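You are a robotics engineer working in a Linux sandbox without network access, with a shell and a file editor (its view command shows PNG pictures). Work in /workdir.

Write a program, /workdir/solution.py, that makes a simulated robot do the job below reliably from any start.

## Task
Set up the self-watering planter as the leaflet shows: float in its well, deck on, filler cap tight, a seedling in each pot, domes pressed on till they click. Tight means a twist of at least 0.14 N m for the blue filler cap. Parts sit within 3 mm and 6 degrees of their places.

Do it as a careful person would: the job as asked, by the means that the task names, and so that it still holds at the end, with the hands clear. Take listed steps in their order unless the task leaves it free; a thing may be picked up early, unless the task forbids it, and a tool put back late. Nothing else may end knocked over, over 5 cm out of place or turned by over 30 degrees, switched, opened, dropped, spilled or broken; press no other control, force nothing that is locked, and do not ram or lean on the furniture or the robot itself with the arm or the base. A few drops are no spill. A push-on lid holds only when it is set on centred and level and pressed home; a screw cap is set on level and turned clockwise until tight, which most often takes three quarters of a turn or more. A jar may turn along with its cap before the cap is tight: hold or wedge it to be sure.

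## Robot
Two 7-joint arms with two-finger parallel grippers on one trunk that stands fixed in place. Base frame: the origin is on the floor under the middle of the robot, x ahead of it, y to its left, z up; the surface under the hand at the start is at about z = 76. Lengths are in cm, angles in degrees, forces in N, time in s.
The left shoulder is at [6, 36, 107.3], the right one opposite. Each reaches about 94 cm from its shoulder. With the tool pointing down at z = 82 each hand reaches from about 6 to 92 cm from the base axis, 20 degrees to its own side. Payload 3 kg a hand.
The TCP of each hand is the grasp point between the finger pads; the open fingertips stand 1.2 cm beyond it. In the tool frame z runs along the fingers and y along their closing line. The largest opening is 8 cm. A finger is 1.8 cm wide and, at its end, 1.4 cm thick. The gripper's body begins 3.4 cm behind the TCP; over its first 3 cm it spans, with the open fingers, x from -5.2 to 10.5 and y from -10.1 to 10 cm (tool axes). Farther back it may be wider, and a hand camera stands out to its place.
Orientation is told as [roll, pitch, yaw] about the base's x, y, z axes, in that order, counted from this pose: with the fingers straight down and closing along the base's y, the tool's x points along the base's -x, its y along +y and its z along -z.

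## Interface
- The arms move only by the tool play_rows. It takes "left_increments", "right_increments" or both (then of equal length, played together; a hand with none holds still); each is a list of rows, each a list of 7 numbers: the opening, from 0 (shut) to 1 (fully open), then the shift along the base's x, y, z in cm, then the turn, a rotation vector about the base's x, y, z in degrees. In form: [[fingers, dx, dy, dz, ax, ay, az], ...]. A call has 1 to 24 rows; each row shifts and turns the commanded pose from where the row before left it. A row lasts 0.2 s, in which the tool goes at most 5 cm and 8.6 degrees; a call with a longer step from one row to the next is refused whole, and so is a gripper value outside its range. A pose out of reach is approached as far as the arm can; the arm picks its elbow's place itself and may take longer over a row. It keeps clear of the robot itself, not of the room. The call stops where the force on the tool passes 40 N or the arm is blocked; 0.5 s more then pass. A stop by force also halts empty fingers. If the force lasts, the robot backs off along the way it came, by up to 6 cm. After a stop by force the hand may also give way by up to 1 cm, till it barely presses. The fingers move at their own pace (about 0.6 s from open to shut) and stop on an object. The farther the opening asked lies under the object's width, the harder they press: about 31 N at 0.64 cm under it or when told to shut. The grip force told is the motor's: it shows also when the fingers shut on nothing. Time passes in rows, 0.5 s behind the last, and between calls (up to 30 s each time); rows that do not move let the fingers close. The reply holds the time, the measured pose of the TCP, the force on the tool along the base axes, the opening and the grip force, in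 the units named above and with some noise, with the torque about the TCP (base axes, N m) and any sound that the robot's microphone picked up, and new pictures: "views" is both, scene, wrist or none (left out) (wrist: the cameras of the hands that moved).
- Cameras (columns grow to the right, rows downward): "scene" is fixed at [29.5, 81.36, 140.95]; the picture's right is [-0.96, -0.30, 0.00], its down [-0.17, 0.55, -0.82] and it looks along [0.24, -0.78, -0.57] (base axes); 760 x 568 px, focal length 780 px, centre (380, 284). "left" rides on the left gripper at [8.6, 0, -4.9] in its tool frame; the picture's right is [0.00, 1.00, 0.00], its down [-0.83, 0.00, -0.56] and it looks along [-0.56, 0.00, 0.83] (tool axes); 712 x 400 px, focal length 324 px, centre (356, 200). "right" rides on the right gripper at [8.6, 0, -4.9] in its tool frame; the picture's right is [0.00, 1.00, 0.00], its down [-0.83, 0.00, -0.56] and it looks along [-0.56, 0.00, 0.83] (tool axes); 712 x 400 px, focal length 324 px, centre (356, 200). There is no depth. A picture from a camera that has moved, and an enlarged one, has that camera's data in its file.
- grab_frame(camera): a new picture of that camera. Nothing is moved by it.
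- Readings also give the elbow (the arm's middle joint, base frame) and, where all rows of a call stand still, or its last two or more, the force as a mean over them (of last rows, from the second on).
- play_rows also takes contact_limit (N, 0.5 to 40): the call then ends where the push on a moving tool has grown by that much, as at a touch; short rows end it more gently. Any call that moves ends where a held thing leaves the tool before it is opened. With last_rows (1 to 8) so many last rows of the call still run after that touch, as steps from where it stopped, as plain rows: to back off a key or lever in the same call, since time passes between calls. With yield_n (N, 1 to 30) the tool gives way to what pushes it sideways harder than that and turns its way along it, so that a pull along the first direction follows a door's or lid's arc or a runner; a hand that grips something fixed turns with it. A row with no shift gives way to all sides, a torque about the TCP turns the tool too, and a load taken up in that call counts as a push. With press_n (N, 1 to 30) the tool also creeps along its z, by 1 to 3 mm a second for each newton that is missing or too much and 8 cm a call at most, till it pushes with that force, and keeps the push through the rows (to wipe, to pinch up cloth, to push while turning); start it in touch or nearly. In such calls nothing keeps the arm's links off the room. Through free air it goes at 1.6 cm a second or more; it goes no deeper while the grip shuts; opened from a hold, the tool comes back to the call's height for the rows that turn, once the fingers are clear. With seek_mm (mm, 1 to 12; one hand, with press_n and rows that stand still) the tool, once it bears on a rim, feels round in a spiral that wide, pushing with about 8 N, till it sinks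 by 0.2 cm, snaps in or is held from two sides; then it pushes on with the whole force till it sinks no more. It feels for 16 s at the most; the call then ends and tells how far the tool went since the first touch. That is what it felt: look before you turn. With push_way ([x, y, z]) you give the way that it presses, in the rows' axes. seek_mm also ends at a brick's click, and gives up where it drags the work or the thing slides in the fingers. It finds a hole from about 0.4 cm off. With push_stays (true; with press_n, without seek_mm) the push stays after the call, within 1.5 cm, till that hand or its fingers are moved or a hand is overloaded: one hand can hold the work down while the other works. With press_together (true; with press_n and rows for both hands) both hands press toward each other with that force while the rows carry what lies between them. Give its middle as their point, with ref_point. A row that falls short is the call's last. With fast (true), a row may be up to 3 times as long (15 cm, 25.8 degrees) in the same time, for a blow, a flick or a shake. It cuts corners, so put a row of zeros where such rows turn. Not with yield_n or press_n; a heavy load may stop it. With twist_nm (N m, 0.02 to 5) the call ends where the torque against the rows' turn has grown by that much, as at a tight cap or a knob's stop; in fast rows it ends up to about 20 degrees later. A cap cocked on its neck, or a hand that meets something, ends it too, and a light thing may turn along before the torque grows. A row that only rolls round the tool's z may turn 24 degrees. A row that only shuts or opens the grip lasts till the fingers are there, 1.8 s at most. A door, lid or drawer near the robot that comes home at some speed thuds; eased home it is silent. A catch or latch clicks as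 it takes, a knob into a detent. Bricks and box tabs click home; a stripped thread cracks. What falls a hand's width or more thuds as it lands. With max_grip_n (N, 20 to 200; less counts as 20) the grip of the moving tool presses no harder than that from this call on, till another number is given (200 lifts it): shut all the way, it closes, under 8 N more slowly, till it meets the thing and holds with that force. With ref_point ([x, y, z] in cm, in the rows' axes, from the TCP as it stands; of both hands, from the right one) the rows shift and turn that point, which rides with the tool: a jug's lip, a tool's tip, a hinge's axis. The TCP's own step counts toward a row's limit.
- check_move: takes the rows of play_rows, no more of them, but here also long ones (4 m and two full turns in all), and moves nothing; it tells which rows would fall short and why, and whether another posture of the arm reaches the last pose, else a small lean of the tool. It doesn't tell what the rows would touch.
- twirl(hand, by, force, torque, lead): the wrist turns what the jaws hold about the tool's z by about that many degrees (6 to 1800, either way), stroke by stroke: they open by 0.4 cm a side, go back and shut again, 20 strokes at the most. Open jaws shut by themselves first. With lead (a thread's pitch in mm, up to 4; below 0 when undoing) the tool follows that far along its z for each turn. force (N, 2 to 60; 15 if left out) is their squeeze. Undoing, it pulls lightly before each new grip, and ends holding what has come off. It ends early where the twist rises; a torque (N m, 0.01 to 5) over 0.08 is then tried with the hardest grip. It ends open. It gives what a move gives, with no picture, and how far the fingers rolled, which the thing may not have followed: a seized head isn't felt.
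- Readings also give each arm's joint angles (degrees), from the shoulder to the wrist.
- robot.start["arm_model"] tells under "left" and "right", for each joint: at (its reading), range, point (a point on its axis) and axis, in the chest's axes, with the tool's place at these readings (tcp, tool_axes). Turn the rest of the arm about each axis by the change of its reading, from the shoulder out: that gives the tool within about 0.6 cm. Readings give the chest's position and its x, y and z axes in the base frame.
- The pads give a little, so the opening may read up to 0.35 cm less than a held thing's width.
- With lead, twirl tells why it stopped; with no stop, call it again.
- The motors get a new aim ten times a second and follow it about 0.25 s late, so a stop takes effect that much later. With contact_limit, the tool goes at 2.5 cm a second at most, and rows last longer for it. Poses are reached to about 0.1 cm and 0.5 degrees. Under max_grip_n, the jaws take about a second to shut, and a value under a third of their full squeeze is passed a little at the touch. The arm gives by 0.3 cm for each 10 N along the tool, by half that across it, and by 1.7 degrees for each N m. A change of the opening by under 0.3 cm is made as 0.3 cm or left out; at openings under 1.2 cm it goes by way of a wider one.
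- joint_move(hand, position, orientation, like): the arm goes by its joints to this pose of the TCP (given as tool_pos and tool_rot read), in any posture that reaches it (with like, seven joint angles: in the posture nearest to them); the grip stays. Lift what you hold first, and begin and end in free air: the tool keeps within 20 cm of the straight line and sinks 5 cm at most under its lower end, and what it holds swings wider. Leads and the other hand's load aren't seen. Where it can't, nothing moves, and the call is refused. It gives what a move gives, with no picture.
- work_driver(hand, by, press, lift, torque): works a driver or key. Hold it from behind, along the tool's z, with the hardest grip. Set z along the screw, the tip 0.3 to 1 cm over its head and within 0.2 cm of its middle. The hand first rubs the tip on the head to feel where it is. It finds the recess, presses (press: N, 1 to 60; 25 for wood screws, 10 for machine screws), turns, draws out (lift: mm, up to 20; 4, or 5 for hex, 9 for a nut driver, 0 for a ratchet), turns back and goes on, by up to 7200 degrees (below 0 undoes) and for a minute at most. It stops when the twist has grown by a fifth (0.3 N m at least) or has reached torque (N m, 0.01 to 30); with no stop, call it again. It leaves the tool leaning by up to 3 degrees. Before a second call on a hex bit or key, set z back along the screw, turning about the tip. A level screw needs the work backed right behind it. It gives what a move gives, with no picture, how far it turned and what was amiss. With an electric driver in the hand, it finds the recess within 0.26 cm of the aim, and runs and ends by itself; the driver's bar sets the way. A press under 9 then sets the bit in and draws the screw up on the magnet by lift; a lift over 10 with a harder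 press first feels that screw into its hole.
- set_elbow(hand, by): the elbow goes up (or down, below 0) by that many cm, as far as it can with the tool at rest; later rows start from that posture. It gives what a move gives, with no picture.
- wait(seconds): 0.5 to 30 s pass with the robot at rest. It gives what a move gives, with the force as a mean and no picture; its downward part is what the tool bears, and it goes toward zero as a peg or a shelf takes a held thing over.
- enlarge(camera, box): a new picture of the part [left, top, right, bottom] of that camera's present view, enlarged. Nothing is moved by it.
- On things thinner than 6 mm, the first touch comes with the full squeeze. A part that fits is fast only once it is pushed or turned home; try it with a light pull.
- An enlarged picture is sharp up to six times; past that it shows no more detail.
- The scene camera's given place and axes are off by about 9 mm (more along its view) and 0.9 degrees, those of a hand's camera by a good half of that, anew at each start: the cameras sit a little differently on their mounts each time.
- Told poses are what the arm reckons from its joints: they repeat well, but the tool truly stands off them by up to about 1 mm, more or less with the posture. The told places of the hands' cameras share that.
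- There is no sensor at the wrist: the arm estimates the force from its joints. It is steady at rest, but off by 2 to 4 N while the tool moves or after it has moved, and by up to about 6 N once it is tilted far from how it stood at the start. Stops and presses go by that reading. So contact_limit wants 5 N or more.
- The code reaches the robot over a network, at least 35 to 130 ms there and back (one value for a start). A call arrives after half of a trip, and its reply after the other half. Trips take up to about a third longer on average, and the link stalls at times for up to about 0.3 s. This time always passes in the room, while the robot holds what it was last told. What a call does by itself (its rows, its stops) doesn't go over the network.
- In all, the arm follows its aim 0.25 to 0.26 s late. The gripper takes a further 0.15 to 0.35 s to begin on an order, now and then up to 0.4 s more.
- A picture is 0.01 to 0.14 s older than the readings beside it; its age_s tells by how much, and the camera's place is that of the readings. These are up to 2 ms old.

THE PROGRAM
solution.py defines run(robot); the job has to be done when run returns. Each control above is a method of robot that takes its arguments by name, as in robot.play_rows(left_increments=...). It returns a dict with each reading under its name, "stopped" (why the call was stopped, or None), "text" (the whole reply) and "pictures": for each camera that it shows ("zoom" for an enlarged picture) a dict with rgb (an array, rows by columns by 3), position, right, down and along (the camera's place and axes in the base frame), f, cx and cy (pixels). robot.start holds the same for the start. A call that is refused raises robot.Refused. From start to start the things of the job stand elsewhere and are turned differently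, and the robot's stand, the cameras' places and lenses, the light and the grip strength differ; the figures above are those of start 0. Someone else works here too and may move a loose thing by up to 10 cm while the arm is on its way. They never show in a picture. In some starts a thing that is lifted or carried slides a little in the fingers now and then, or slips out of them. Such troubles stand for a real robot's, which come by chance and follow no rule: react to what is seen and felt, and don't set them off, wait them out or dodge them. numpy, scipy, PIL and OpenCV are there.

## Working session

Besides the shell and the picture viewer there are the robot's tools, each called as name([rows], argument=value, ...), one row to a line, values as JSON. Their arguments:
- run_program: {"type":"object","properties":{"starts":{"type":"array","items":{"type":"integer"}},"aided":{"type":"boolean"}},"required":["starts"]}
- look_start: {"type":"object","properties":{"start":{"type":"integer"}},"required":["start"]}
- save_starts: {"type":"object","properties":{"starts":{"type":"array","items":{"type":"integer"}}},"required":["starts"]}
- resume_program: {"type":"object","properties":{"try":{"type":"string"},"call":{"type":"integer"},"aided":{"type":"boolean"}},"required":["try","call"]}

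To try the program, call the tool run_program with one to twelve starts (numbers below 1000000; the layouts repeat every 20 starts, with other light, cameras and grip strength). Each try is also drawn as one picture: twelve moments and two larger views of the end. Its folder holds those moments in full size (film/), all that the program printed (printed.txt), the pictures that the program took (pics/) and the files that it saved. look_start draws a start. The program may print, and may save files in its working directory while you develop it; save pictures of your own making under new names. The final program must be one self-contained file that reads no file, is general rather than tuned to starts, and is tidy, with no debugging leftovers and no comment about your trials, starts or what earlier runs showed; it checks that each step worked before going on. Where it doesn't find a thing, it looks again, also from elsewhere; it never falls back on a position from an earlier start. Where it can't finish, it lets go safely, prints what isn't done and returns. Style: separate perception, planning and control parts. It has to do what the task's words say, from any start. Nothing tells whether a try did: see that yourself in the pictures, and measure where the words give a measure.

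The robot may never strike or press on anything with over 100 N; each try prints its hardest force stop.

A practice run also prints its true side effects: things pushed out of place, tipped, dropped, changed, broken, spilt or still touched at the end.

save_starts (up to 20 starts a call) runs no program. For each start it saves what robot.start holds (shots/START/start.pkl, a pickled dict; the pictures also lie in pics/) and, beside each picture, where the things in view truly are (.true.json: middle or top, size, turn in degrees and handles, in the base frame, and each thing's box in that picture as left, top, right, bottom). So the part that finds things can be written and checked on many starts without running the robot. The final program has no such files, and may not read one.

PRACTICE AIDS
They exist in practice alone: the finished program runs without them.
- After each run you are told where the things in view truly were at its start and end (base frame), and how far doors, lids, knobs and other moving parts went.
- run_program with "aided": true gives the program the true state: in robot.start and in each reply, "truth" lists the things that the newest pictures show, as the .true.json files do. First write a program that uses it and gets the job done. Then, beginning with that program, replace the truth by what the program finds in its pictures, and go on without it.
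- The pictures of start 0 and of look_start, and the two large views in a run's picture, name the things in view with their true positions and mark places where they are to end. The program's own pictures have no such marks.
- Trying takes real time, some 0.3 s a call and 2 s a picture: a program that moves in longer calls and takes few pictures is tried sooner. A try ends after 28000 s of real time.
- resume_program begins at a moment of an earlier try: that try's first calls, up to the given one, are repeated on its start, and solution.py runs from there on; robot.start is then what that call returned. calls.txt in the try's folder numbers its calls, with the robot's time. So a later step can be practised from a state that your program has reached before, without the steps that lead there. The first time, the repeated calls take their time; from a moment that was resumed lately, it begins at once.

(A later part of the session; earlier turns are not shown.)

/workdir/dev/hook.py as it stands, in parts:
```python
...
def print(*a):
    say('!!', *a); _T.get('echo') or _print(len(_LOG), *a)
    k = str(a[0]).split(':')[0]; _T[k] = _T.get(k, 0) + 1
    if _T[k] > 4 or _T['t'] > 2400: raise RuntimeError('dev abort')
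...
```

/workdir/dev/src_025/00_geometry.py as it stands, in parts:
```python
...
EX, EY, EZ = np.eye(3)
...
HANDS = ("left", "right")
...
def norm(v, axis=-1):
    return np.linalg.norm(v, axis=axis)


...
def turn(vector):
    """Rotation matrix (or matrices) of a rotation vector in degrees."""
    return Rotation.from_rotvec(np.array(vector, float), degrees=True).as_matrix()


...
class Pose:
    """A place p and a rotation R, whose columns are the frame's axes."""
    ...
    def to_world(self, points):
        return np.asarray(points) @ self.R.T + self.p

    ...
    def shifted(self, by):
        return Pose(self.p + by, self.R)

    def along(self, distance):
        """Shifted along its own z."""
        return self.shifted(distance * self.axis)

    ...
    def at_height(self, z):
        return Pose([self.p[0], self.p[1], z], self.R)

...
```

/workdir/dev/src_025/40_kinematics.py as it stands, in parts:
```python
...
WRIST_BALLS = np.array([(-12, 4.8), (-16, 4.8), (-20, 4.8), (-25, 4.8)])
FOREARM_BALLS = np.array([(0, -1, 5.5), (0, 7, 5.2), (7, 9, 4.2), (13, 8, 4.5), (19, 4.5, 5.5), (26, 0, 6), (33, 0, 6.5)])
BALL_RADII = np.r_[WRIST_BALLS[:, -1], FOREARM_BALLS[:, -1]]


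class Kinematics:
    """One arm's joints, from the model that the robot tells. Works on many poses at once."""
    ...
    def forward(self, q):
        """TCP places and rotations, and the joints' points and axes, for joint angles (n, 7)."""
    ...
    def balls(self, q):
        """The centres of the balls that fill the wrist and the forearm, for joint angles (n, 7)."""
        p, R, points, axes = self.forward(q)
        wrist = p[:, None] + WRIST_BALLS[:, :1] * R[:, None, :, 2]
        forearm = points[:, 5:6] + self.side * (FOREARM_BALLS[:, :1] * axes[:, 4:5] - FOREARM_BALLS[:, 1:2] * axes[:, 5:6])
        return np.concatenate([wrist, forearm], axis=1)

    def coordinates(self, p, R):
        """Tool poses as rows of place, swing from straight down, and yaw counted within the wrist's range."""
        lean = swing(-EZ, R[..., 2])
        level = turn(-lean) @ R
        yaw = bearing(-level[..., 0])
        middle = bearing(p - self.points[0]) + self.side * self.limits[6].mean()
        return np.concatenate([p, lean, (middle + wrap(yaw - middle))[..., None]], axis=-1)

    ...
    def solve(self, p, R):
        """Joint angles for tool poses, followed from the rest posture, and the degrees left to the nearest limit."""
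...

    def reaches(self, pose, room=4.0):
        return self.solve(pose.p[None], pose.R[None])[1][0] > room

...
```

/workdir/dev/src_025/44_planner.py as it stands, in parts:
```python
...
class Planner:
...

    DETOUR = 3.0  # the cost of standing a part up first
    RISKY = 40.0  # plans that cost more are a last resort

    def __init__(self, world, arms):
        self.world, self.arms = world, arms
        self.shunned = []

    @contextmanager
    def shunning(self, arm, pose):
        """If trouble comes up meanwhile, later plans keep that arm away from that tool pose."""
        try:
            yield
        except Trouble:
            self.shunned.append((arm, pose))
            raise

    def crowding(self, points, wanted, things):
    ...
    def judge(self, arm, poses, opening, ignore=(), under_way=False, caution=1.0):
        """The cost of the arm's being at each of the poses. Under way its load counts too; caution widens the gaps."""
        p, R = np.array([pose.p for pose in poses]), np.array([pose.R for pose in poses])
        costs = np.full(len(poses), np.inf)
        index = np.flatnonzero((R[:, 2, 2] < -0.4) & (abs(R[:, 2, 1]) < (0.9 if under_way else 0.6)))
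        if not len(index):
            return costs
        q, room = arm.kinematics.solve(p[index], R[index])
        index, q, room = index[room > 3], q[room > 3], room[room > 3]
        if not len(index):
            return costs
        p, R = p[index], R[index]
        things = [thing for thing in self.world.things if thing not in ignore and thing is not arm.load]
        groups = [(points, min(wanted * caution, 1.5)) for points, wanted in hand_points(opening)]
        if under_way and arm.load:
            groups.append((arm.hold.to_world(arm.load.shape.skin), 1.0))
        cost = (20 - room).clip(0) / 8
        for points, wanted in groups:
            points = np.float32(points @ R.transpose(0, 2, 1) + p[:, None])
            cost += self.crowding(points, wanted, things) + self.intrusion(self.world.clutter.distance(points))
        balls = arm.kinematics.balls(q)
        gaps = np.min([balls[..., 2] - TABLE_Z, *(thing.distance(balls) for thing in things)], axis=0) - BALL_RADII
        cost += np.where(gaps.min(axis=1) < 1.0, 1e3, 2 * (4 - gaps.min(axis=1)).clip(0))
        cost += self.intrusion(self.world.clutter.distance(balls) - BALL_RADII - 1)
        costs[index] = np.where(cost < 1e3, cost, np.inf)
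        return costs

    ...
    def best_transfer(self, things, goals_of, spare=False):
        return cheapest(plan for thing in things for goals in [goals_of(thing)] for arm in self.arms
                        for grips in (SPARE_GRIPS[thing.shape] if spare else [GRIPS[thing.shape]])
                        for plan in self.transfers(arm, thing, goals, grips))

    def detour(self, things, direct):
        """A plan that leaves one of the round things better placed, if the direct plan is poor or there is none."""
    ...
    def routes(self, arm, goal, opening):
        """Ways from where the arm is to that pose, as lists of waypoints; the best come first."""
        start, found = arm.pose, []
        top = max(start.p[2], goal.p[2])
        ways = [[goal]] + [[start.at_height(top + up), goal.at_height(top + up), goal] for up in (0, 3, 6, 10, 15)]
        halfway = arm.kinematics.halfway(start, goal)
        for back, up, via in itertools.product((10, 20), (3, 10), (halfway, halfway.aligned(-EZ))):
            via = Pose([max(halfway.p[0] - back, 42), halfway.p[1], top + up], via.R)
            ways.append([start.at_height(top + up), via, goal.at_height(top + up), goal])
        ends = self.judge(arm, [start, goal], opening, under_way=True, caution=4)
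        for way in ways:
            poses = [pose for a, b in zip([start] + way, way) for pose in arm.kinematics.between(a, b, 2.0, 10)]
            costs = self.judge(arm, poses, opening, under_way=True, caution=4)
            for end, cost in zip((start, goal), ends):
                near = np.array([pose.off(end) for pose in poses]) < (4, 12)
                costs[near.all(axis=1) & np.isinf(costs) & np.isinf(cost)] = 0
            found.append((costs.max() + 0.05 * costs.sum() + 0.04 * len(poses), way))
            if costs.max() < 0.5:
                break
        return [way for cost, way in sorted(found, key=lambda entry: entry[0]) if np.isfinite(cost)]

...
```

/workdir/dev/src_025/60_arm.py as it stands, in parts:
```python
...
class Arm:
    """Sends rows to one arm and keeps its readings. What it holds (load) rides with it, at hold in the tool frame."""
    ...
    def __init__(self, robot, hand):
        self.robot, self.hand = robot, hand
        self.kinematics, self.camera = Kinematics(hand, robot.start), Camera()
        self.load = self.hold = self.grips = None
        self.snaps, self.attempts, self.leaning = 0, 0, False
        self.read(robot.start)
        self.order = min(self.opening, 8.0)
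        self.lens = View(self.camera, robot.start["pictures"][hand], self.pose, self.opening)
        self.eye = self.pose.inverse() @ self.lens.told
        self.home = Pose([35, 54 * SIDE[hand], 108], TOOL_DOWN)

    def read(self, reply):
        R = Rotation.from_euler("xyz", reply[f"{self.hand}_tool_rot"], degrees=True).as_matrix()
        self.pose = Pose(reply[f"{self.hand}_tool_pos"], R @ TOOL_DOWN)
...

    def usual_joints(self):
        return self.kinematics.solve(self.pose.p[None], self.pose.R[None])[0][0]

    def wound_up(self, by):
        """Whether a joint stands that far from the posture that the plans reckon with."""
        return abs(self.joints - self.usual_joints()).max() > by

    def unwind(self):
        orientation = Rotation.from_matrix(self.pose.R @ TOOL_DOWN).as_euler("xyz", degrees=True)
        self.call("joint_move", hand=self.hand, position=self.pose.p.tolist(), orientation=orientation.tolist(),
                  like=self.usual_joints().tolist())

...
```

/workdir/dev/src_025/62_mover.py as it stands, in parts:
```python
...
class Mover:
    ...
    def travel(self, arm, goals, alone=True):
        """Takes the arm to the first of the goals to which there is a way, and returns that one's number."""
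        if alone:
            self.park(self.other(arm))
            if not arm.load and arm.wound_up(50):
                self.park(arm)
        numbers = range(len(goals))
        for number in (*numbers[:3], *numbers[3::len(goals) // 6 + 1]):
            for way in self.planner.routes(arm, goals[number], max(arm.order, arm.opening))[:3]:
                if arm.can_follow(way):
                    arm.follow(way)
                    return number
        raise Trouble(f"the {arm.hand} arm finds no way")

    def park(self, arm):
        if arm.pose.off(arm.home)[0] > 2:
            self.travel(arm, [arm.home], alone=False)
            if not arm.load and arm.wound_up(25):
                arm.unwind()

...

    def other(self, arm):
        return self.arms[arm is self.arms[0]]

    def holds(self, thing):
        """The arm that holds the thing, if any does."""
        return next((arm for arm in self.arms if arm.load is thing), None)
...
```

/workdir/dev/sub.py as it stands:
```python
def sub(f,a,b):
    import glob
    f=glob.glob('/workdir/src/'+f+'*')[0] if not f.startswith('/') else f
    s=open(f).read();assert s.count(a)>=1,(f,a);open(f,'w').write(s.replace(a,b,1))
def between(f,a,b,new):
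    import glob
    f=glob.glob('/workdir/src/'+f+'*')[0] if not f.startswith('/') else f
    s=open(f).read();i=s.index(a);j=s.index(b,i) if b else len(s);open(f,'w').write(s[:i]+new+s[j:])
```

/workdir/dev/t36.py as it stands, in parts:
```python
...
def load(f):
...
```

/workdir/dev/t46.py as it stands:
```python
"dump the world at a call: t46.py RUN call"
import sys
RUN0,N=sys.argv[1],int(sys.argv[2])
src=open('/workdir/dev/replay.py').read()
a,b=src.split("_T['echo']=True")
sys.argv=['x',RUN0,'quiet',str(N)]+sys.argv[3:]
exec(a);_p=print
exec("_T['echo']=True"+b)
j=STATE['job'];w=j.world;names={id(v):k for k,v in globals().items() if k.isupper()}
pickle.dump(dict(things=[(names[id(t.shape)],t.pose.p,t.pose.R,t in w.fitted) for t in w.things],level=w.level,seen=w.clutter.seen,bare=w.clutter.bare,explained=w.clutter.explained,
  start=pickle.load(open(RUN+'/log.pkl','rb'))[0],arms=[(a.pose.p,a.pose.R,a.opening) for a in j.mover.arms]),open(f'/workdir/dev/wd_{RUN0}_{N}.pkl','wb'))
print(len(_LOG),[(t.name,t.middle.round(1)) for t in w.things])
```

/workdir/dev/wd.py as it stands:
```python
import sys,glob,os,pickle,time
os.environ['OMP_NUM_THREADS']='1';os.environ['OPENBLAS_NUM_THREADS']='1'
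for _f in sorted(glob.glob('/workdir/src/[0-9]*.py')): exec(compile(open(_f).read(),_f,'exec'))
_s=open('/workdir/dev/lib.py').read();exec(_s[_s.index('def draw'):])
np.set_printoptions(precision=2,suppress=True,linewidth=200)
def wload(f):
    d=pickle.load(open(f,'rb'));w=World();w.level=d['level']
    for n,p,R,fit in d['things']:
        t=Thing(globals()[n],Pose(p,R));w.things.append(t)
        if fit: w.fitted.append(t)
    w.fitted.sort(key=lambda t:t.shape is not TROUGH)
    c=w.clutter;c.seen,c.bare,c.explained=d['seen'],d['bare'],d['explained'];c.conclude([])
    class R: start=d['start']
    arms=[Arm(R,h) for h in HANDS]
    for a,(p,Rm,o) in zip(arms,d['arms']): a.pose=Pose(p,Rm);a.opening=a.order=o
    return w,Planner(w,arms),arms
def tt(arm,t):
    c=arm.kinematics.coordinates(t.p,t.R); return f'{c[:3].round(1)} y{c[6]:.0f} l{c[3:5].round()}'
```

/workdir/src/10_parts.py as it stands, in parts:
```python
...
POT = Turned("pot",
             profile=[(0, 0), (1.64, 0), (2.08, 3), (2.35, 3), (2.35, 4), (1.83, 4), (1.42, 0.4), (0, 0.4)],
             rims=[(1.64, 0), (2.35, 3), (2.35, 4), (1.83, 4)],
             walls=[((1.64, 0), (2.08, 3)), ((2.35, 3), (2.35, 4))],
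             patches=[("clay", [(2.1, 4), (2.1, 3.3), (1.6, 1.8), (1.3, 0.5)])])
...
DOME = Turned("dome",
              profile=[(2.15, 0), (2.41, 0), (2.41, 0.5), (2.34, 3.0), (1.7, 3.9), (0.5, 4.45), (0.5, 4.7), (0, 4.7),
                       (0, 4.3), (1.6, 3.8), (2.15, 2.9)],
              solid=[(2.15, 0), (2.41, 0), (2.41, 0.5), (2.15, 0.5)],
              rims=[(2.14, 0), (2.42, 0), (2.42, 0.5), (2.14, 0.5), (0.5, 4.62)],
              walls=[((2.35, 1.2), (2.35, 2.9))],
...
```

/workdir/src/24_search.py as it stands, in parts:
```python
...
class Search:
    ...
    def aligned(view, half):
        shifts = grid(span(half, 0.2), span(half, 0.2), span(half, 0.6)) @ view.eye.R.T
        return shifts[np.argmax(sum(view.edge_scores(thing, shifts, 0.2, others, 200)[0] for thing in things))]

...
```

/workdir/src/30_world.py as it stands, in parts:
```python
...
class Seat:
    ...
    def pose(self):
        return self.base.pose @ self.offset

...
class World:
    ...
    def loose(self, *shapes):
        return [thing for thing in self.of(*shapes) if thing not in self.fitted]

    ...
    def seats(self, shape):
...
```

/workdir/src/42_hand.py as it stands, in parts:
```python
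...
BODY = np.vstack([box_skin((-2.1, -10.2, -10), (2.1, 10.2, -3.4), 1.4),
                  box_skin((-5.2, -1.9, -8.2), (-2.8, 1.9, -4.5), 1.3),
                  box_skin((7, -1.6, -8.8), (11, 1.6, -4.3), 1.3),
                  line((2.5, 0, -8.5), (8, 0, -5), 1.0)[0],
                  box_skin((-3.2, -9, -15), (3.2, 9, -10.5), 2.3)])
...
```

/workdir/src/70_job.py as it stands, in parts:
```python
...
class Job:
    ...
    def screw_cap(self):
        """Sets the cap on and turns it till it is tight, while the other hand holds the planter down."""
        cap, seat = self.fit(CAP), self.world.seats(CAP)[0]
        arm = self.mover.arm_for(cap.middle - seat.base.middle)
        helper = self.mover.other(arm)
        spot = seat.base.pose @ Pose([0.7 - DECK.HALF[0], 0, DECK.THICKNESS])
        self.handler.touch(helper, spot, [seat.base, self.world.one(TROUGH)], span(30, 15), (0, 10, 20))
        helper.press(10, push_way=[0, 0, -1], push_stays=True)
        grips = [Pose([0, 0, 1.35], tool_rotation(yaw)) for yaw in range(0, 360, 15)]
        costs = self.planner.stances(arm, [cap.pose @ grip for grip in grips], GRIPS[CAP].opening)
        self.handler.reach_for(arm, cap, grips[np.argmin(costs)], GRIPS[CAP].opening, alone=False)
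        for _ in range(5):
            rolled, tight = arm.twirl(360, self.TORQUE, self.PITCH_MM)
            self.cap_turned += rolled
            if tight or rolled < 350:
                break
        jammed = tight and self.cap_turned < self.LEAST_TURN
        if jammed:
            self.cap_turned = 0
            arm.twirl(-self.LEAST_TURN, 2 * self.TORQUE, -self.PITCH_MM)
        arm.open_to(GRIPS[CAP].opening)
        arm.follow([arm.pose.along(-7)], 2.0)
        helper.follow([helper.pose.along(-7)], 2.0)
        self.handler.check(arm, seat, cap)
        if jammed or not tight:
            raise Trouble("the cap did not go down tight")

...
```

```bash
cd /workdir && awk '$2>=470' runs/026_start51/trace.txt | grep -v "File\|^    [a-z]\|Traceback\|\^\^\|^$" | cut -c1-330 | head -50; echo; awk '$2>=562 && $2<=590' runs/026_start56/trace.txt | cut -c1-330; echo;  awk '$2>=250 && $2<=285' runs/026_start57/trace.txt | cut -c1-330
```

```text
  786 473   held dome m0.79 slid [-0.01 -0.01 -0.02] [0.01 0.   0.  ]  err[ 0.04 -0.07 -0.04] tilt 0.1/0
  786 474   planter ['0.69', '0.68']  err[ 0.02 -0.05 -0.01] tilt 0.1/0 yaw0.3
  786 474   base pot ['0.75'] [61.46 -2.74 81.89]  err[-0.04 -0.04 -0.01] tilt 0.1/0
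  797 478   lowered left 0.03 off [0.02 0.01 0.03] F [2.6 1.7 3.5] op 4.52 dq 10
  800 481   planter ['0.71', '0.72']  err[-0.03 -0.07  0.  ] tilt 0.1/0 yaw-0.0
  800 481   seen_in dome True [(0.76, 0.75, [-0.01, 0.04, 0.02], 0.1), (0.77, 0.75, [-0.01, 0.07, 0.03], 0.2)]
  810 487    play_rows {'contact_limit': 6.0} stopped in row 11 (right hand): the force on the tool changed by as much as was asked [61.48, -2.73, 89.95] [1.9, -0.1, -1.3]
  813 489    play_rows {'press_n': 15} heard: snap [61.48, -2.67, 89.82] [0.0, 0.7, 14.1]
  816 491 == press dome 3 on
  816 491 take right dome w4.75 cost 7.9 [ 79.1 -24.4  79. ] y1 l[  1. -22.] -> [ 52.2 -37.3  78.4] tilt 142>89
  822 495 !! To press dome 3 on: the dome is no longer as it was seen.
  835 504   seen_in dome False [(0.37, 0.34, [0.0, -0.04, -0.07], 0.1), (0.3, 0.32, [-0.13, -0.1, -0.22], 5.6)]
  835 504   parts dome [([78.5, -22.8, 78.3], 0.76, 151)] doubt 0
  835 504 take right dome w4.75 cost 12.3 [ 78.7 -22.4  79.5] y50 l[ 12. -19.] -> [ 52.2 -26.9  78.4] tilt 151>89
  841 508   refit dome 1 s0.73 m0.73 n1 [ 78.52 -22.76  78.25] t151  err[ 0.02 -0.06 -0.05] tilt 150.9/150
  846 511   refit dome 1 s0.77 m0.75 n2 [ 78.62 -22.71  78.21] t150  err[ 0.12 -0.01 -0.09] tilt 150.5/150
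  846 511   refit dome 2 s0.77 m0.75 n1 [ 78.55 -22.75  78.24] t151  err[ 0.05 -0.05 -0.06] tilt 150.7/150
  863 521   held dome m0.64 slid [0.06 0.02 0.08] [-0.01 -0.05  0.01]  err[-0.07  0.    0.03] tilt 89.4/89
  870 525   lowered left 0.07 off [-0.03 -0.01  0.07] F [0.8 2.7 4.6] op 4.48 dq 2
  873 528   refit dome 1 s0.70 m0.68 n2 [ 51.02 -24.82  78.31] t90  err[-0.08 -0.02  0.01] tilt 90.2/90
  873 528 take left dome w4.75 cost 18.1 [ 50.9 -24.8  78.6] y-53 l[  1. -18.] -> [ 48.  -19.7  76.9] tilt 90>24
  886 535   refit dome 1 s0.72 m0.76 n1 [ 51.07 -24.81  78.23] t90  err[-0.03 -0.01 -0.07] tilt 90.1/90
  890 538   refit dome 1 s0.71 m0.75 n3 [ 51.1  -24.83  78.21] t90  err[ 0.   -0.03 -0.09] tilt 89.6/90
  890 538   refit dome 2 s0.75 m0.78 n1 [ 51.08 -24.82  78.21] t90  err[-0.02 -0.02 -0.09] tilt 89.9/90
  906 548   held dome m0.62 slid [-0.04 -0.03 -0.06] [-0.01 -0.07 -0.04]  err[ 0.04 -0.05 -0.08] tilt 24.0/24
  912 552   lowered left 0.06 off [0.07 0.05 0.06] F [-1.5 -2.4  3.3] op 4.41 dq 8
  916 555   refit dome 1 s0.80 m0.80 n2 [ 47.73 -19.86  78.33] t0  err[-0.07  0.04  0.03] tilt 0.0/0
  916 555 take right dome w4.75 cost 1.1 [ 47.7 -19.9  78.7] y-0 l[ 0. -0.] -> [61.3 -9.2 84. ] tilt 0>0
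  916 556    check_move {} left hand would fall short: row 1, 2 (row 1: the arm would meet the other arm; short by 4.8 cm and 0.0 degrees; another posture of the arm reaches the last pose) None None
  916 557    check_move {} left hand would fall short: row 1, 2 (row 1: the arm would meet the other arm; short by 4.8 cm and 0.0 degrees; another posture of the arm reaches the last pose) None None
  916 558    check_move {} left hand would fall short: row 1, 2 (row 1: the arm would meet the other arm; short by 4.8 cm and 0.0 degrees; another posture of the arm reaches the last pose) None None
  916 558 !! To press dome 3 on: the left arm finds no way.
  916 558 take right dome w4.75 cost 1.2 [ 47.7 -19.9  78.7] y45 l[ 0. -0.] -> [61.3 -9.2 84. ] tilt 0>0
  916 559    check_move {} left hand would fall short: row 1, 2 (row 1: the arm would meet the other arm; short by 4.8 cm and 0.0 degrees; another posture of the arm reaches the last pose) None None
  916 560    check_move {} left hand would fall short: row 1, 2 (row 1: the arm would meet the other arm; short by 4.8 cm and 0.0 degrees; another posture of the arm reaches the last pose) None None
  916 561    check_move {} left hand would fall short: row 1, 2 (row 1: the arm would meet the other arm; short by 4.8 cm and 0.0 degrees; another posture of the arm reaches the last pose) None None
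  916 561 !! To press dome 3 on: the left arm finds no way.
  916 561 take right dome w4.75 cost 2.0 [ 47.7 -19.8  78.7] y-45 l[-7. -7.] -> [61.3 -9.2 84. ] tilt 0>0
  916 562    check_move {} left hand would fall short: row 1, 2 (row 1: the arm would meet the other arm; short by 4.8 cm and 0.0 degrees; another posture of the arm reaches the last pose) None None
  916 563    check_move {} left hand would fall short: row 1, 2 (row 1: the arm would meet the other arm; short by 4.8 cm and 0.0 degrees; another posture of the arm reaches the last pose) None None
  916 564    check_move {} left hand would fall short: row 1, 2 (row 1: the arm would meet the other arm; short by 4.8 cm and 0.0 degrees; another posture of the arm reaches the last pose) None None
  916 564 !! To press dome 3 on: the left arm finds no way.
  916 564 take right dome w4.75 cost 2.2 [ 47.7 -19.9  78.7] y150 l[ 0. -0.] -> [61.3 -9.2 84. ] tilt 0>0
  916 565    check_move {} left hand would fall short: row 1, 2 (row 1: the arm would meet the other arm; short by 4.8 cm and 0.0 degrees; another posture of the arm reaches the last pose) None None
  916 566    check_move {} left hand would fall short: row 1, 2 (row 1: the arm would meet the other arm; short by 4.8 cm and 0.0 degrees; another posture of the arm reaches the last pose) None None
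  916 567    check_move {} left hand would fall short: row 1, 2 (row 1: the arm would meet the other arm; short by 4.8 cm and 0.0 degrees; another posture of the arm reaches the last pose) None None
  916 567 !! To press dome 3 on: the left arm finds no way.
<run_path>.Trouble: the left arm finds no way
During handling of the above exception, another exception occurred:
RuntimeError: dev abort

  903 562   held dome m0.67 slid [0.   0.01 0.  ] [ 0.02  0.01 -0.02]  err[ 0.02 -0.02  0.07] tilt 89.2/89
  909 566   lowered left 0.09 off [-0.05  0.08  0.09] F [ 0.2  0.2 -0.2] op 4.39 dq 3
  913 569   refit dome 1 s0.76 m0.75 n2 [ 45.67 -23.36  78.31] t88  err[-0.03  0.04  0.01] tilt 87.9/90
  913 569 take left dome w4.75 cost 13.3 [ 45.4 -23.4  78.5] y-180 l[  0. -58.] -> [66.  -0.3 84. ] tilt 88>0
  917 572    check_move {} left hand would fall short: row 7 (row 7: the arm would meet the other arm; short by 16.1 cm and 0.0 degrees; another posture of the arm reaches the last pose) None None
  917 573    check_move {} left hand would fall short: row 7 (row 7: the arm would meet the other arm; short by 16.0 cm and 0.0 degrees; another posture of the arm reaches the last pose) None None
  917 574    check_move {} left hand would fall short: row 7 (row 7: the arm would meet the other arm; short by 16.0 cm and 0.0 degrees; another posture of the arm reaches the last pose) None None
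  917 574 !! To press dome 3 on: the left arm finds no way.
  917 574 take left dome w4.75 cost 11.4 [ 46.  -23.4  78.6] y0 l[  0. -28.] -> [ 44.6 -21.   76.9] tilt 88>24
  927 579   refit dome 1 s0.78 m0.77 n2 [ 45.73 -23.29  78.24] t90  err[ 0.03  0.11 -0.06] tilt 89.9/90
  932 582   refit dome 1 s0.74 m0.73 n2 [ 45.72 -23.32  78.27] t89  err[ 0.02  0.08 -0.03] tilt 89.4/90
  932 582   refit dome 2 s0.80 m0.78 n2 [ 45.73 -23.31  78.26] t90  err[ 0.03  0.09 -0.04] tilt 89.6/90

  435 252   held pot m0.76 slid [0.   0.05 0.  ] [-0.06 -0.03 -0.  ]  err[ 0.04  0.06 -0.06] tilt 0.1/0
  435 253   planter ['0.78']  err[ 0.02 -0.01 -0.02] tilt 0.2/0 yaw0.1
  435 253   base deck ['0.73'] [51.28 -0.07 83.45]  err[-0.02  0.03  0.05] tilt 0.2/0 yaw0.0
  446 258   lowered left 0.03 off [ 0.   -0.07  0.03] F [-0.4 -1.2 -1.8] op 4.48 dq 3
  450 261   planter ['0.76']  err[ 0.02 -0.01 -0.02] tilt 0.2/0 yaw0.1
  450 261   seen_in pot True [(0.77, 0.8, [0.01, -0.02, -0.01], 0.0), (0.77, 0.8, [0.03, -0.05, -0.02], 0.3)]
  450 261 == put pot 3 in
  450 261 take right pot w4.7 cost 10.0 [41.6 31.3 78.4] y160 l[-17. -46.] -> [38.7 21.9 76. ] tilt 79>0
  457 264    check_move {} right hand would fall short: row 6, 7 (row 6: the arm would meet the other arm; short by 7.7 cm and 17.0 degrees; another posture of the arm reaches the last pose) None None
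  457 265    check_move {} right hand would fall short: row 6, 7 (row 6: the arm would meet the other arm; short by 7.7 cm and 17.0 degrees; another posture of the arm reaches the last pose) None None
  457 266    check_move {} right hand would fall short: row 7, 8 (row 7: the arm would meet the other arm; short by 7.6 cm and 14.0 degrees; another posture of the arm reaches the last pose) None None
  457 266 !! To put pot 3 in: the right arm finds no way.
  457 266 take left pot w4.7 cost 11.5 [41.1 31.6 78.6] y-15 l[-19. -14.] -> [51.3 35.9 76.5] tilt 79>16
  457 266 !! To put pot 3 in: the left arm finds no way.
  457 266 take right pot w4.7 cost 13.2 [41.8 31.3 78.5] y-20 l[ -7. -18.] -> [38.3 12.3 76.5] tilt 79>16
  457 267    check_move {} right hand would fall short: row 5, 6 (row 5: the arm would meet the other arm; short by 0.8 cm and 0.0 degrees; another posture of the arm reaches the last pose) None None
  457 268    check_move {} right hand would fall short: row 5, 6 (row 5: the arm would meet the other arm; short by 0.8 cm and 0.0 degrees; another posture of the arm reaches the last pose) None None
  457 269    check_move {} right hand would fall short: row 5, 6 (row 5: the arm would meet the other arm; short by 0.8 cm and 0.0 degrees; another posture of the arm reaches the last pose) None None
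  457 269 !! To put pot 3 in: the right arm finds no way.
  457 269 take left pot w4.7 cost 16.2 [41.2 31.4 78.7] y-23 l[14. -5.] -> [38.7 22.4 76.5] tilt 79>16
  468 273   refit pot 1 s0.80 m0.81 n1 [43.22 30.71 77.99] t79  err[ 0.02  0.01 -0.01] tilt 79.2/79
  473 276   refit pot 1 s0.78 m0.80 n1 [43.21 30.72 77.95] t79  err[ 0.01  0.02 -0.05] tilt 79.1/79
  473 276   refit pot 2 s0.84 m0.85 n1 [43.22 30.71 77.97] t79  err[ 0.02  0.01 -0.03] tilt 79.1/79
```

```bash
cd /workdir && cat > dev/t51.py <<'E'
exec(open('/workdir/dev/wd.py').read())
for run,calls in(('026_start51',(543,544,545,546,556,557,558)),('026_start56',(572,575,576)),('026_start57',(264,266,267))):
    start,log=pickle.load(open(f'/workdir/runs/{run}/log.pkl','rb'))
    class R: start=start
    arms={h:Arm(R,h) for h in HANDS}
    for i,(n,k,r) in enumerate(log,1):
        if i in calls and n=='check_move':
            h='left' if 'left_increments' in k else 'right';a=arms[h];o=arms['right' if h=='left' else 'left']
            print(run,i,r['text'][:110],'\n other',o.pose.p,o.joints.round(),'me',a.joints.round())
            ob=o.kinematics.balls(o.joints[None])[0];pts=o.kinematics.forward(o.joints[None])[2][0];body=o.pose.to_world(BODY)
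            up=np.linspace(pts[1],pts[3],6)
            p=a.pose
            for j,row in enumerate(k[h+'_increments'],1):
              for f in (.33,.66,1):
                t=Pose(p.p+f*np.array(row[1:4]),turn(f*np.array(row[4:]))@p.R);q=a.kinematics.solve(t.p[None],t.R[None])[0];b=a.kinematics.balls(q)[0]
                g=norm(b[:,None]-ob)-BALL_RADII[:,None]-BALL_RADII
                g2=(norm(b[:,None]-body)-BALL_RADII[:,None]).min();g3=(norm(b[:,None]-up)-BALL_RADII[:,None]-7).min()
                if min(g.min(),g2,g3)<9: print('   row',j,f,tt(a,t),'gap balls %.1f'%g.min(),np.unravel_index(g.argmin(),g.shape)[1],'hand %.1f upper %.1f'%(g2,g3))
              p=t
        if isinstance(r,dict) and 'left_tool_pos' in r:
            for a in arms.values(): a.read(r)
print(pts)
E
python dev/t51.py
```

```text
026_start51 546 every row is in reach 
 other [ 34.92 -53.93 107.92] [-18. -39. -13. 153.  -9.  66. -24.] me [ 46.  53.  13.  79. -37.  45.  26.]
026_start51 556 left hand would fall short: row 1, 2 (row 1: the arm would meet the other arm; short by 4.8 cm and 0.0 degrees 
 other [ 34.92 -53.94 107.92] [-18. -39. -13. 153.  -9.  66. -24.] me [ 65.  64.   9.  60. -56.  92. -47.]
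   row 1 0.33 [ 44.6 -23.   92.3] y-135 l[ 40. -40.] gap balls 12.2 0 hand 3.6 upper 8.7
   row 1 0.66 [ 44.6 -23.  101.5] y-135 l[ 40. -40.] gap balls 4.6 5 hand 2.0 upper 8.5
   row 1 1 [ 44.6 -23.  111. ] y-135 l[ 40. -40.] gap balls -2.7 5 hand 3.0 upper 10.7
   row 2 0.33 [ 44.3 -18.8 111. ] y-127 l[ 36. -35.] gap balls 1.4 6 hand 8.4 upper 14.6
   row 2 0.66 [ 44.  -14.6 111. ] y-120 l[ 31. -30.] gap balls 5.8 6 hand 14.2 upper 18.7
026_start51 557 left hand would fall short: row 1, 2 (row 1: the arm would meet the other arm; short by 4.8 cm and 0.0 degrees 
 other [ 34.92 -53.94 107.92] [-18. -39. -13. 153.  -9.  66. -24.] me [ 65.  64.   9.  60. -56.  92. -47.]
   row 1 0.33 [ 44.6 -23.   92.3] y-135 l[ 40. -40.] gap balls 12.2 0 hand 3.6 upper 8.7
   row 1 0.66 [ 44.6 -23.  101.5] y-135 l[ 40. -40.] gap balls 4.6 5 hand 2.0 upper 8.5
   row 1 1 [ 44.6 -23.  111. ] y-135 l[ 40. -40.] gap balls -2.7 5 hand 3.0 upper 10.7
   row 2 0.33 [ 44.3 -18.8 111. ] y-127 l[ 36. -35.] gap balls 1.4 6 hand 8.4 upper 14.6
   row 2 0.66 [ 44.  -14.6 111. ] y-120 l[ 31. -30.] gap balls 5.8 6 hand 14.2 upper 18.7
026_start51 558 left hand would fall short: row 1, 2 (row 1: the arm would meet the other arm; short by 4.8 cm and 0.0 degrees 
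 other [ 34.92 -53.94 107.92] [-18. -39. -13. 153.  -9.  66. -24.] me [ 65.  64.   9.  60. -56.  92. -47.]
   row 1 0.33 [ 44.6 -23.   92.3] y-135 l[ 40. -40.] gap balls 12.2 0 hand 3.6 upper 8.7
   row 1 0.66 [ 44.6 -23.  101.5] y-135 l[ 40. -40.] gap balls 4.6 5 hand 2.0 upper 8.5
   row 1 1 [ 44.6 -23.  111. ] y-135 l[ 40. -40.] gap balls -2.7 5 hand 3.0 upper 10.7
   row 2 0.33 [ 44.1 -16.7 111. ] y-123 l[ 37. -36.] gap balls 2.7 6 hand 9.9 upper 15.3
   row 2 0.66 [ 43.7 -10.3 111. ] y-112 l[ 34. -32.] gap balls 8.7 6 hand 17.4 upper 20.3
026_start56 572 left hand would fall short: row 7 (row 7: the arm would meet the other arm; short by 16.1 cm and 0.0 degrees;  
 other [ 35.01 -53.96 107.98] [-14. -40. -16. 153. -11.  66. -22.] me [-13. -40. -17. 153. -12.  66. -22.]
   row 6 1 [ 37.8 -23.4 117.9] y-180 l[  0. -58.] gap balls 6.4 7 hand 17.1 upper 11.5
   row 7 0.33 [ 37.8 -23.4 106.5] y-180 l[  0. -58.] gap balls 11.7 7 hand 16.2 upper 7.6
   row 7 0.66 [ 37.8 -23.4  95.1] y-180 l[  0. -58.] gap balls 20.4 6 hand 18.4 upper 4.7
   row 7 1 [ 37.8 -23.4  83.3] y-180 l[  0. -58.] gap balls 28.3 5 hand 23.9 upper 7.8
026_start56 575 every row is in reach 
 other [ 35.01 -53.96 107.98] [-14. -40. -16. 153. -11.  66. -22.] me [-13. -40. -17. 153. -12.  66. -22.]
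026_start57 264 right hand would fall short: row 6, 7 (row 6: the arm would meet the other arm; short by 7.7 cm and 17.0 degre 
 other [ 35.    53.96 107.96] [-18. -39. -12. 153.  -8.  66. -25.] me [ -2. -42. -27. 152. -19.  68. -15.]
   row 5 1 [ 37.5  19.  111. ] y133 l[-11. -31.] gap balls 6.2 7 hand 18.0 upper 17.0
   row 6 0.33 [ 36.8  23.9 111. ] y142 l[-14. -36.] gap balls 0.4 7 hand 12.8 upper 12.2
   row 6 0.66 [ 36.   28.7 111. ] y150 l[-16. -41.] gap balls -3.4 7 hand 8.2 upper 7.3
   row 6 1 [ 35.3  33.6 111. ] y160 l[-17. -46.] gap balls -2.0 7 hand 4.5 upper 2.5
   row 7 0.33 [ 35.3  33.6 102.2] y160 l[-17. -46.] gap balls 6.0 6 hand 4.6 upper 0.7
   row 7 0.66 [35.3 33.6 93.4] y160 l[-17. -46.] gap balls 12.8 5 hand 8.3 upper -0.1
   row 7 1 [35.3 33.6 84.3] y160 l[-17. -46.] gap balls 19.7 5 hand 13.3 upper 2.1
026_start57 266 right hand would fall short: row 7, 8 (row 7: the arm would meet the other arm; short by 7.6 cm and 14.0 degre 
 other [ 35.    53.96 107.96] [-18. -39. -12. 153.  -8.  66. -25.] me [ -2. -42. -27. 152. -19.  68. -15.]
   row 6 1 [ 37.5  19.  111. ] y133 l[-14. -38.] gap balls 5.1 7 hand 17.5 upper 14.3
   row 7 0.33 [ 36.8  23.9 111. ] y142 l[-15. -41.] gap balls 0.3 7 hand 12.7 upper 11.1
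   row 7 0.66 [ 36.   28.7 111. ] y151 l[-16. -43.] gap balls -2.7 7 hand 8.3 upper 6.8
   row 7 1 [ 35.3  33.6 111. ] y160 l[-17. -46.] gap balls -2.0 7 hand 4.5 upper 2.5
   row 8 0.33 [ 35.3  33.6 102.2] y160 l[-17. -46.] gap balls 6.0 6 hand 4.6 upper 0.7
   row 8 0.66 [35.3 33.6 93.4] y160 l[-17. -46.] gap balls 12.8 5 hand 8.3 upper -0.1
   row 8 1 [35.3 33.6 84.3] y160 l[-17. -46.] gap balls 19.7 5 hand 13.3 upper 2.1
026_start57 267 right hand would fall short: row 5, 6 (row 5: the arm would meet the other arm; short by 0.8 cm and 0.0 degree 
 other [ 35.    53.96 107.96] [-18. -39. -12. 153.  -8.  66. -25.] me [ -2. -42. -27. 152. -19.  68. -15.]
   row 5 0.66 [ 39.5  24.9 111. ] y-18 l[ -5. -15.] gap balls 6.1 6 hand 13.5 upper 18.9
   row 5 1 [ 39.   32.3 111. ] y-20 l[ -7. -18.] gap balls -0.7 6 hand 6.2 upper 14.2
   row 6 0.33 [ 39.   32.3 103.1] y-20 l[ -7. -18.] gap balls -0.8 5 hand 4.9 upper 12.2
   row 6 0.66 [39.  32.3 95.2] y-20 l[ -7. -18.] gap balls 3.4 5 hand 4.1 upper 10.1
   row 6 1 [39.  32.3 87. ] y-20 l[ -7. -18.] gap balls 10.2 5 hand 4.0 upper 9.8
[[  5.99  36.01 107.29]
 [  5.99  36.01 107.29]
 [-12.85  29.78 131.88]
 [ -7.44  33.41 136.95]
 [ 27.01  50.36 128.7 ]
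 [ 27.01  50.36 128.7 ]
 [ 35.03  54.   118.  ]]
```

```bash
cd /workdir && python - <<'E'
exec(open('/workdir/dev/sub.py').read())
sub('40','''BALL_RADII = np.r_[WRIST_BALLS[:, -1], FOREARM_BALLS[:, -1]]
''','''BALL_RADII = np.r_[WRIST_BALLS[:, -1], FOREARM_BALLS[:, -1]]
# The same, and balls around the hand and from the shoulder to the elbow.
BULK_RADII = np.r_[BALL_RADII, 9, 12, 9, 7, 7]
''')
sub('40','''    def coordinates(self''','''    def bulk(self, q):
        """The centres of the balls that hold the whole arm."""
        p, R, points, _ = self.forward(q)
        upper_arm = np.linspace(points[:, 1], points[:, 3], 4, axis=1)
        return np.concatenate([self.balls(q), (p - 7 * R[..., 2])[:, None], upper_arm], axis=1)

    def coordinates(self''')
sub('40','''    def reaches(self''','''    def joints(self, pose):
        return self.solve(pose.p[None], pose.R[None])[0][0]

    def reaches(self''')
sub('60','''TOOL_DOWN)

    def read''','''TOOL_DOWN)
        self.bulk_at_home = self.kinematics.bulk(self.kinematics.joints(self.home)[None])[0]

    def read''')
sub('60','''    def usual_joints(self):
        return self.kinematics.solve(self.pose.p[None], self.pose.R[None])[0][0]

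''','')
sub('60','self.joints - self.usual_joints()','self.joints - self.kinematics.joints(self.pose)')
sub('60','like=self.usual_joints().tolist()','like=self.kinematics.joints(self.pose).tolist()')
sub('44','''        costs[index] = np.where(cost < 1e3''','''        apart = norm(arm.kinematics.bulk(q)[:, :, None] - self.other(arm).bulk_at_home) - BULK_RADII - BULK_RADII[:, None]
        cost += np.interp(apart.min(axis=(1, 2)), (1, 1.5, 8), (1e3, 12, 0))
        costs[index] = np.where(cost < 1e3''')
sub('44','''    @contextmanager
    def shunning''','''    def other(self, arm):
        return self.arms[arm is self.arms[0]]

    @contextmanager
    def shunning''')
sub('62','''    def other(self, arm):
        return self.arms[arm is self.arms[0]]

''','')
sub('62','self.park(self.other(arm))','self.park(self.planner.other(arm))')
sub('70','self.mover.other(arm)','self.planner.other(arm)')
sub('62','max(arm.order, arm.opening))[:3]:','max(arm.order, arm.opening))[:3 if len(goals) > 1 else 8]:')
sub('44','''        halfway = arm.kinematics.halfway(start, goal)
''','''        for up in (3, 8):
            upright = [pose.aligned(-EZ).at_height(top + up) for pose in (start, goal)]
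            ways += [[start.shifted(up * EZ), *via, goal.shifted(up * EZ), goal] for via in ([], upright)]
        halfway = arm.kinematics.halfway(start, goal)
''')
E
(python dev/t46.py 026_start51 528 own; python dev/t46.py 026_start57 261 own) > /tmp/a.txt 2>&1 &  (python dev/t46.py 026_start56 569 own; python dev/t46.py 026_start51 555 own) > /tmp/b.txt 2>&1; wait; cut -c1-200 /tmp/a.txt /tmp/b.txt
cat > dev/t52.py <<'E'
exec(open('/workdir/dev/wd.py').read())
for f,sh,n in(('026_start51_528',DOME,2),('026_start51_555',DOME,2),('026_start56_569',DOME,2),('026_start57_261',POT,2)):
    w,P,arms=wload(f'/workdir/dev/wd_{f}.pkl');seat=w.seats(sh)[n];t0=time.time()
    d=P.best_transfer(w.loose(sh),lambda t:[seat.pose]);p=P.detour(w.loose(sh),d) or d;a=p.arm
    tool=p.thing.pose@p.grip
    print(f,a.hand,'%.1f'%p.cost,tt(a,tool),'->',p.goal.p,round(p.goal.tilt),'%.1fs'%(time.time()-t0))
    print('  home routes',[len(P.routes(b,b.home,5)) for b in arms],'in',len(P.routes(a,tool.along(-9),6)))
    if f.endswith('555'):
        for way in P.routes(arms[0],arms[0].home,5): print([tt(arms[0],t) for t in way])
E
python dev/t52.py
```

```text
528 [('work board', array([66.7, -5.1, 76.4])), ('deck', array([61.4, -5.2, 83.5])), ('trough', array([61.4, -5.2, 80. ])), ('leaflet', array([86.5, 15.6, 89.7])), ('pot', array([61.3, -9.2, 81.9])), 
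261 [('work board', array([56.7, -0.1, 76.5])), ('deck', array([51.3, -0.1, 83.4])), ('trough', array([51.3, -0.1, 80. ])), ('leaflet', array([76.5, 20.5, 89.8])), ('pot', array([51.3,  2.3, 81.9])), 
569 [('work board', array([71.7,  5. , 76.5])), ('deck', array([66.2,  3.7, 83.5])), ('trough', array([66.2,  3.7, 80. ])), ('leaflet', array([91.5, 25.6, 89.8])), ('pot', array([66.6, 12.5, 81.9])), 
555 [('work board', array([66.7, -5.1, 76.4])), ('deck', array([61.4, -5.2, 83.5])), ('trough', array([61.4, -5.2, 80. ])), ('leaflet', array([86.5, 15.6, 89.7])), ('pot', array([61.3, -9.2, 81.9])), 
026_start51_528 left 18.1 [ 50.9 -24.8  78.6] y-53 l[  1. -18.] -> [ 47.98 -19.74  76.94] 24 1.1s
  home routes [1, 1] in 3
026_start51_555 right 1.1 [ 47.7 -19.9  78.7] y-0 l[ 0. -0.] -> [61.29 -9.16 84.01] 0 1.8s
  home routes [5, 1] in 2
['[ 35.  54. 108.] y0 l[0. 0.]']
['[ 44.6 -23.   86.2] y-135 l[ 40. -40.]', '[ 35.  54. 111.] y0 l[0. 0.]', '[ 35.  54. 108.] y0 l[0. 0.]']
['[ 44.6 -23.   86.2] y-135 l[ 40. -40.]', '[ 44.6 -23.  111. ] y-135 l[0. 0.]', '[ 35.  54. 111.] y0 l[0. 0.]', '[ 35.  54. 111.] y0 l[0. 0.]', '[ 35.  54. 108.] y0 l[0. 0.]']
['[ 44.6 -23.   91.2] y-135 l[ 40. -40.]', '[ 35.  54. 116.] y0 l[0. 0.]', '[ 35.  54. 108.] y0 l[0. 0.]']
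['[ 44.6 -23.   91.2] y-135 l[ 40. -40.]', '[ 44.6 -23.  116. ] y-135 l[0. 0.]', '[ 35.  54. 116.] y0 l[0. 0.]', '[ 35.  54. 116.] y0 l[0. 0.]', '[ 35.  54. 108.] y0 l[0. 0.]']
026_start56_569 left 11.4 [ 46.  -23.4  78.6] y0 l[  0. -28.] -> [ 44.64 -21.02  76.94] 24 1.2s
  home routes [1, 1] in 4
026_start57_261 left 11.5 [41.1 31.6 78.6] y-15 l[-19. -14.] -> [51.25 35.89 76.45] 16 1.2s
  home routes [2, 1] in 1
```

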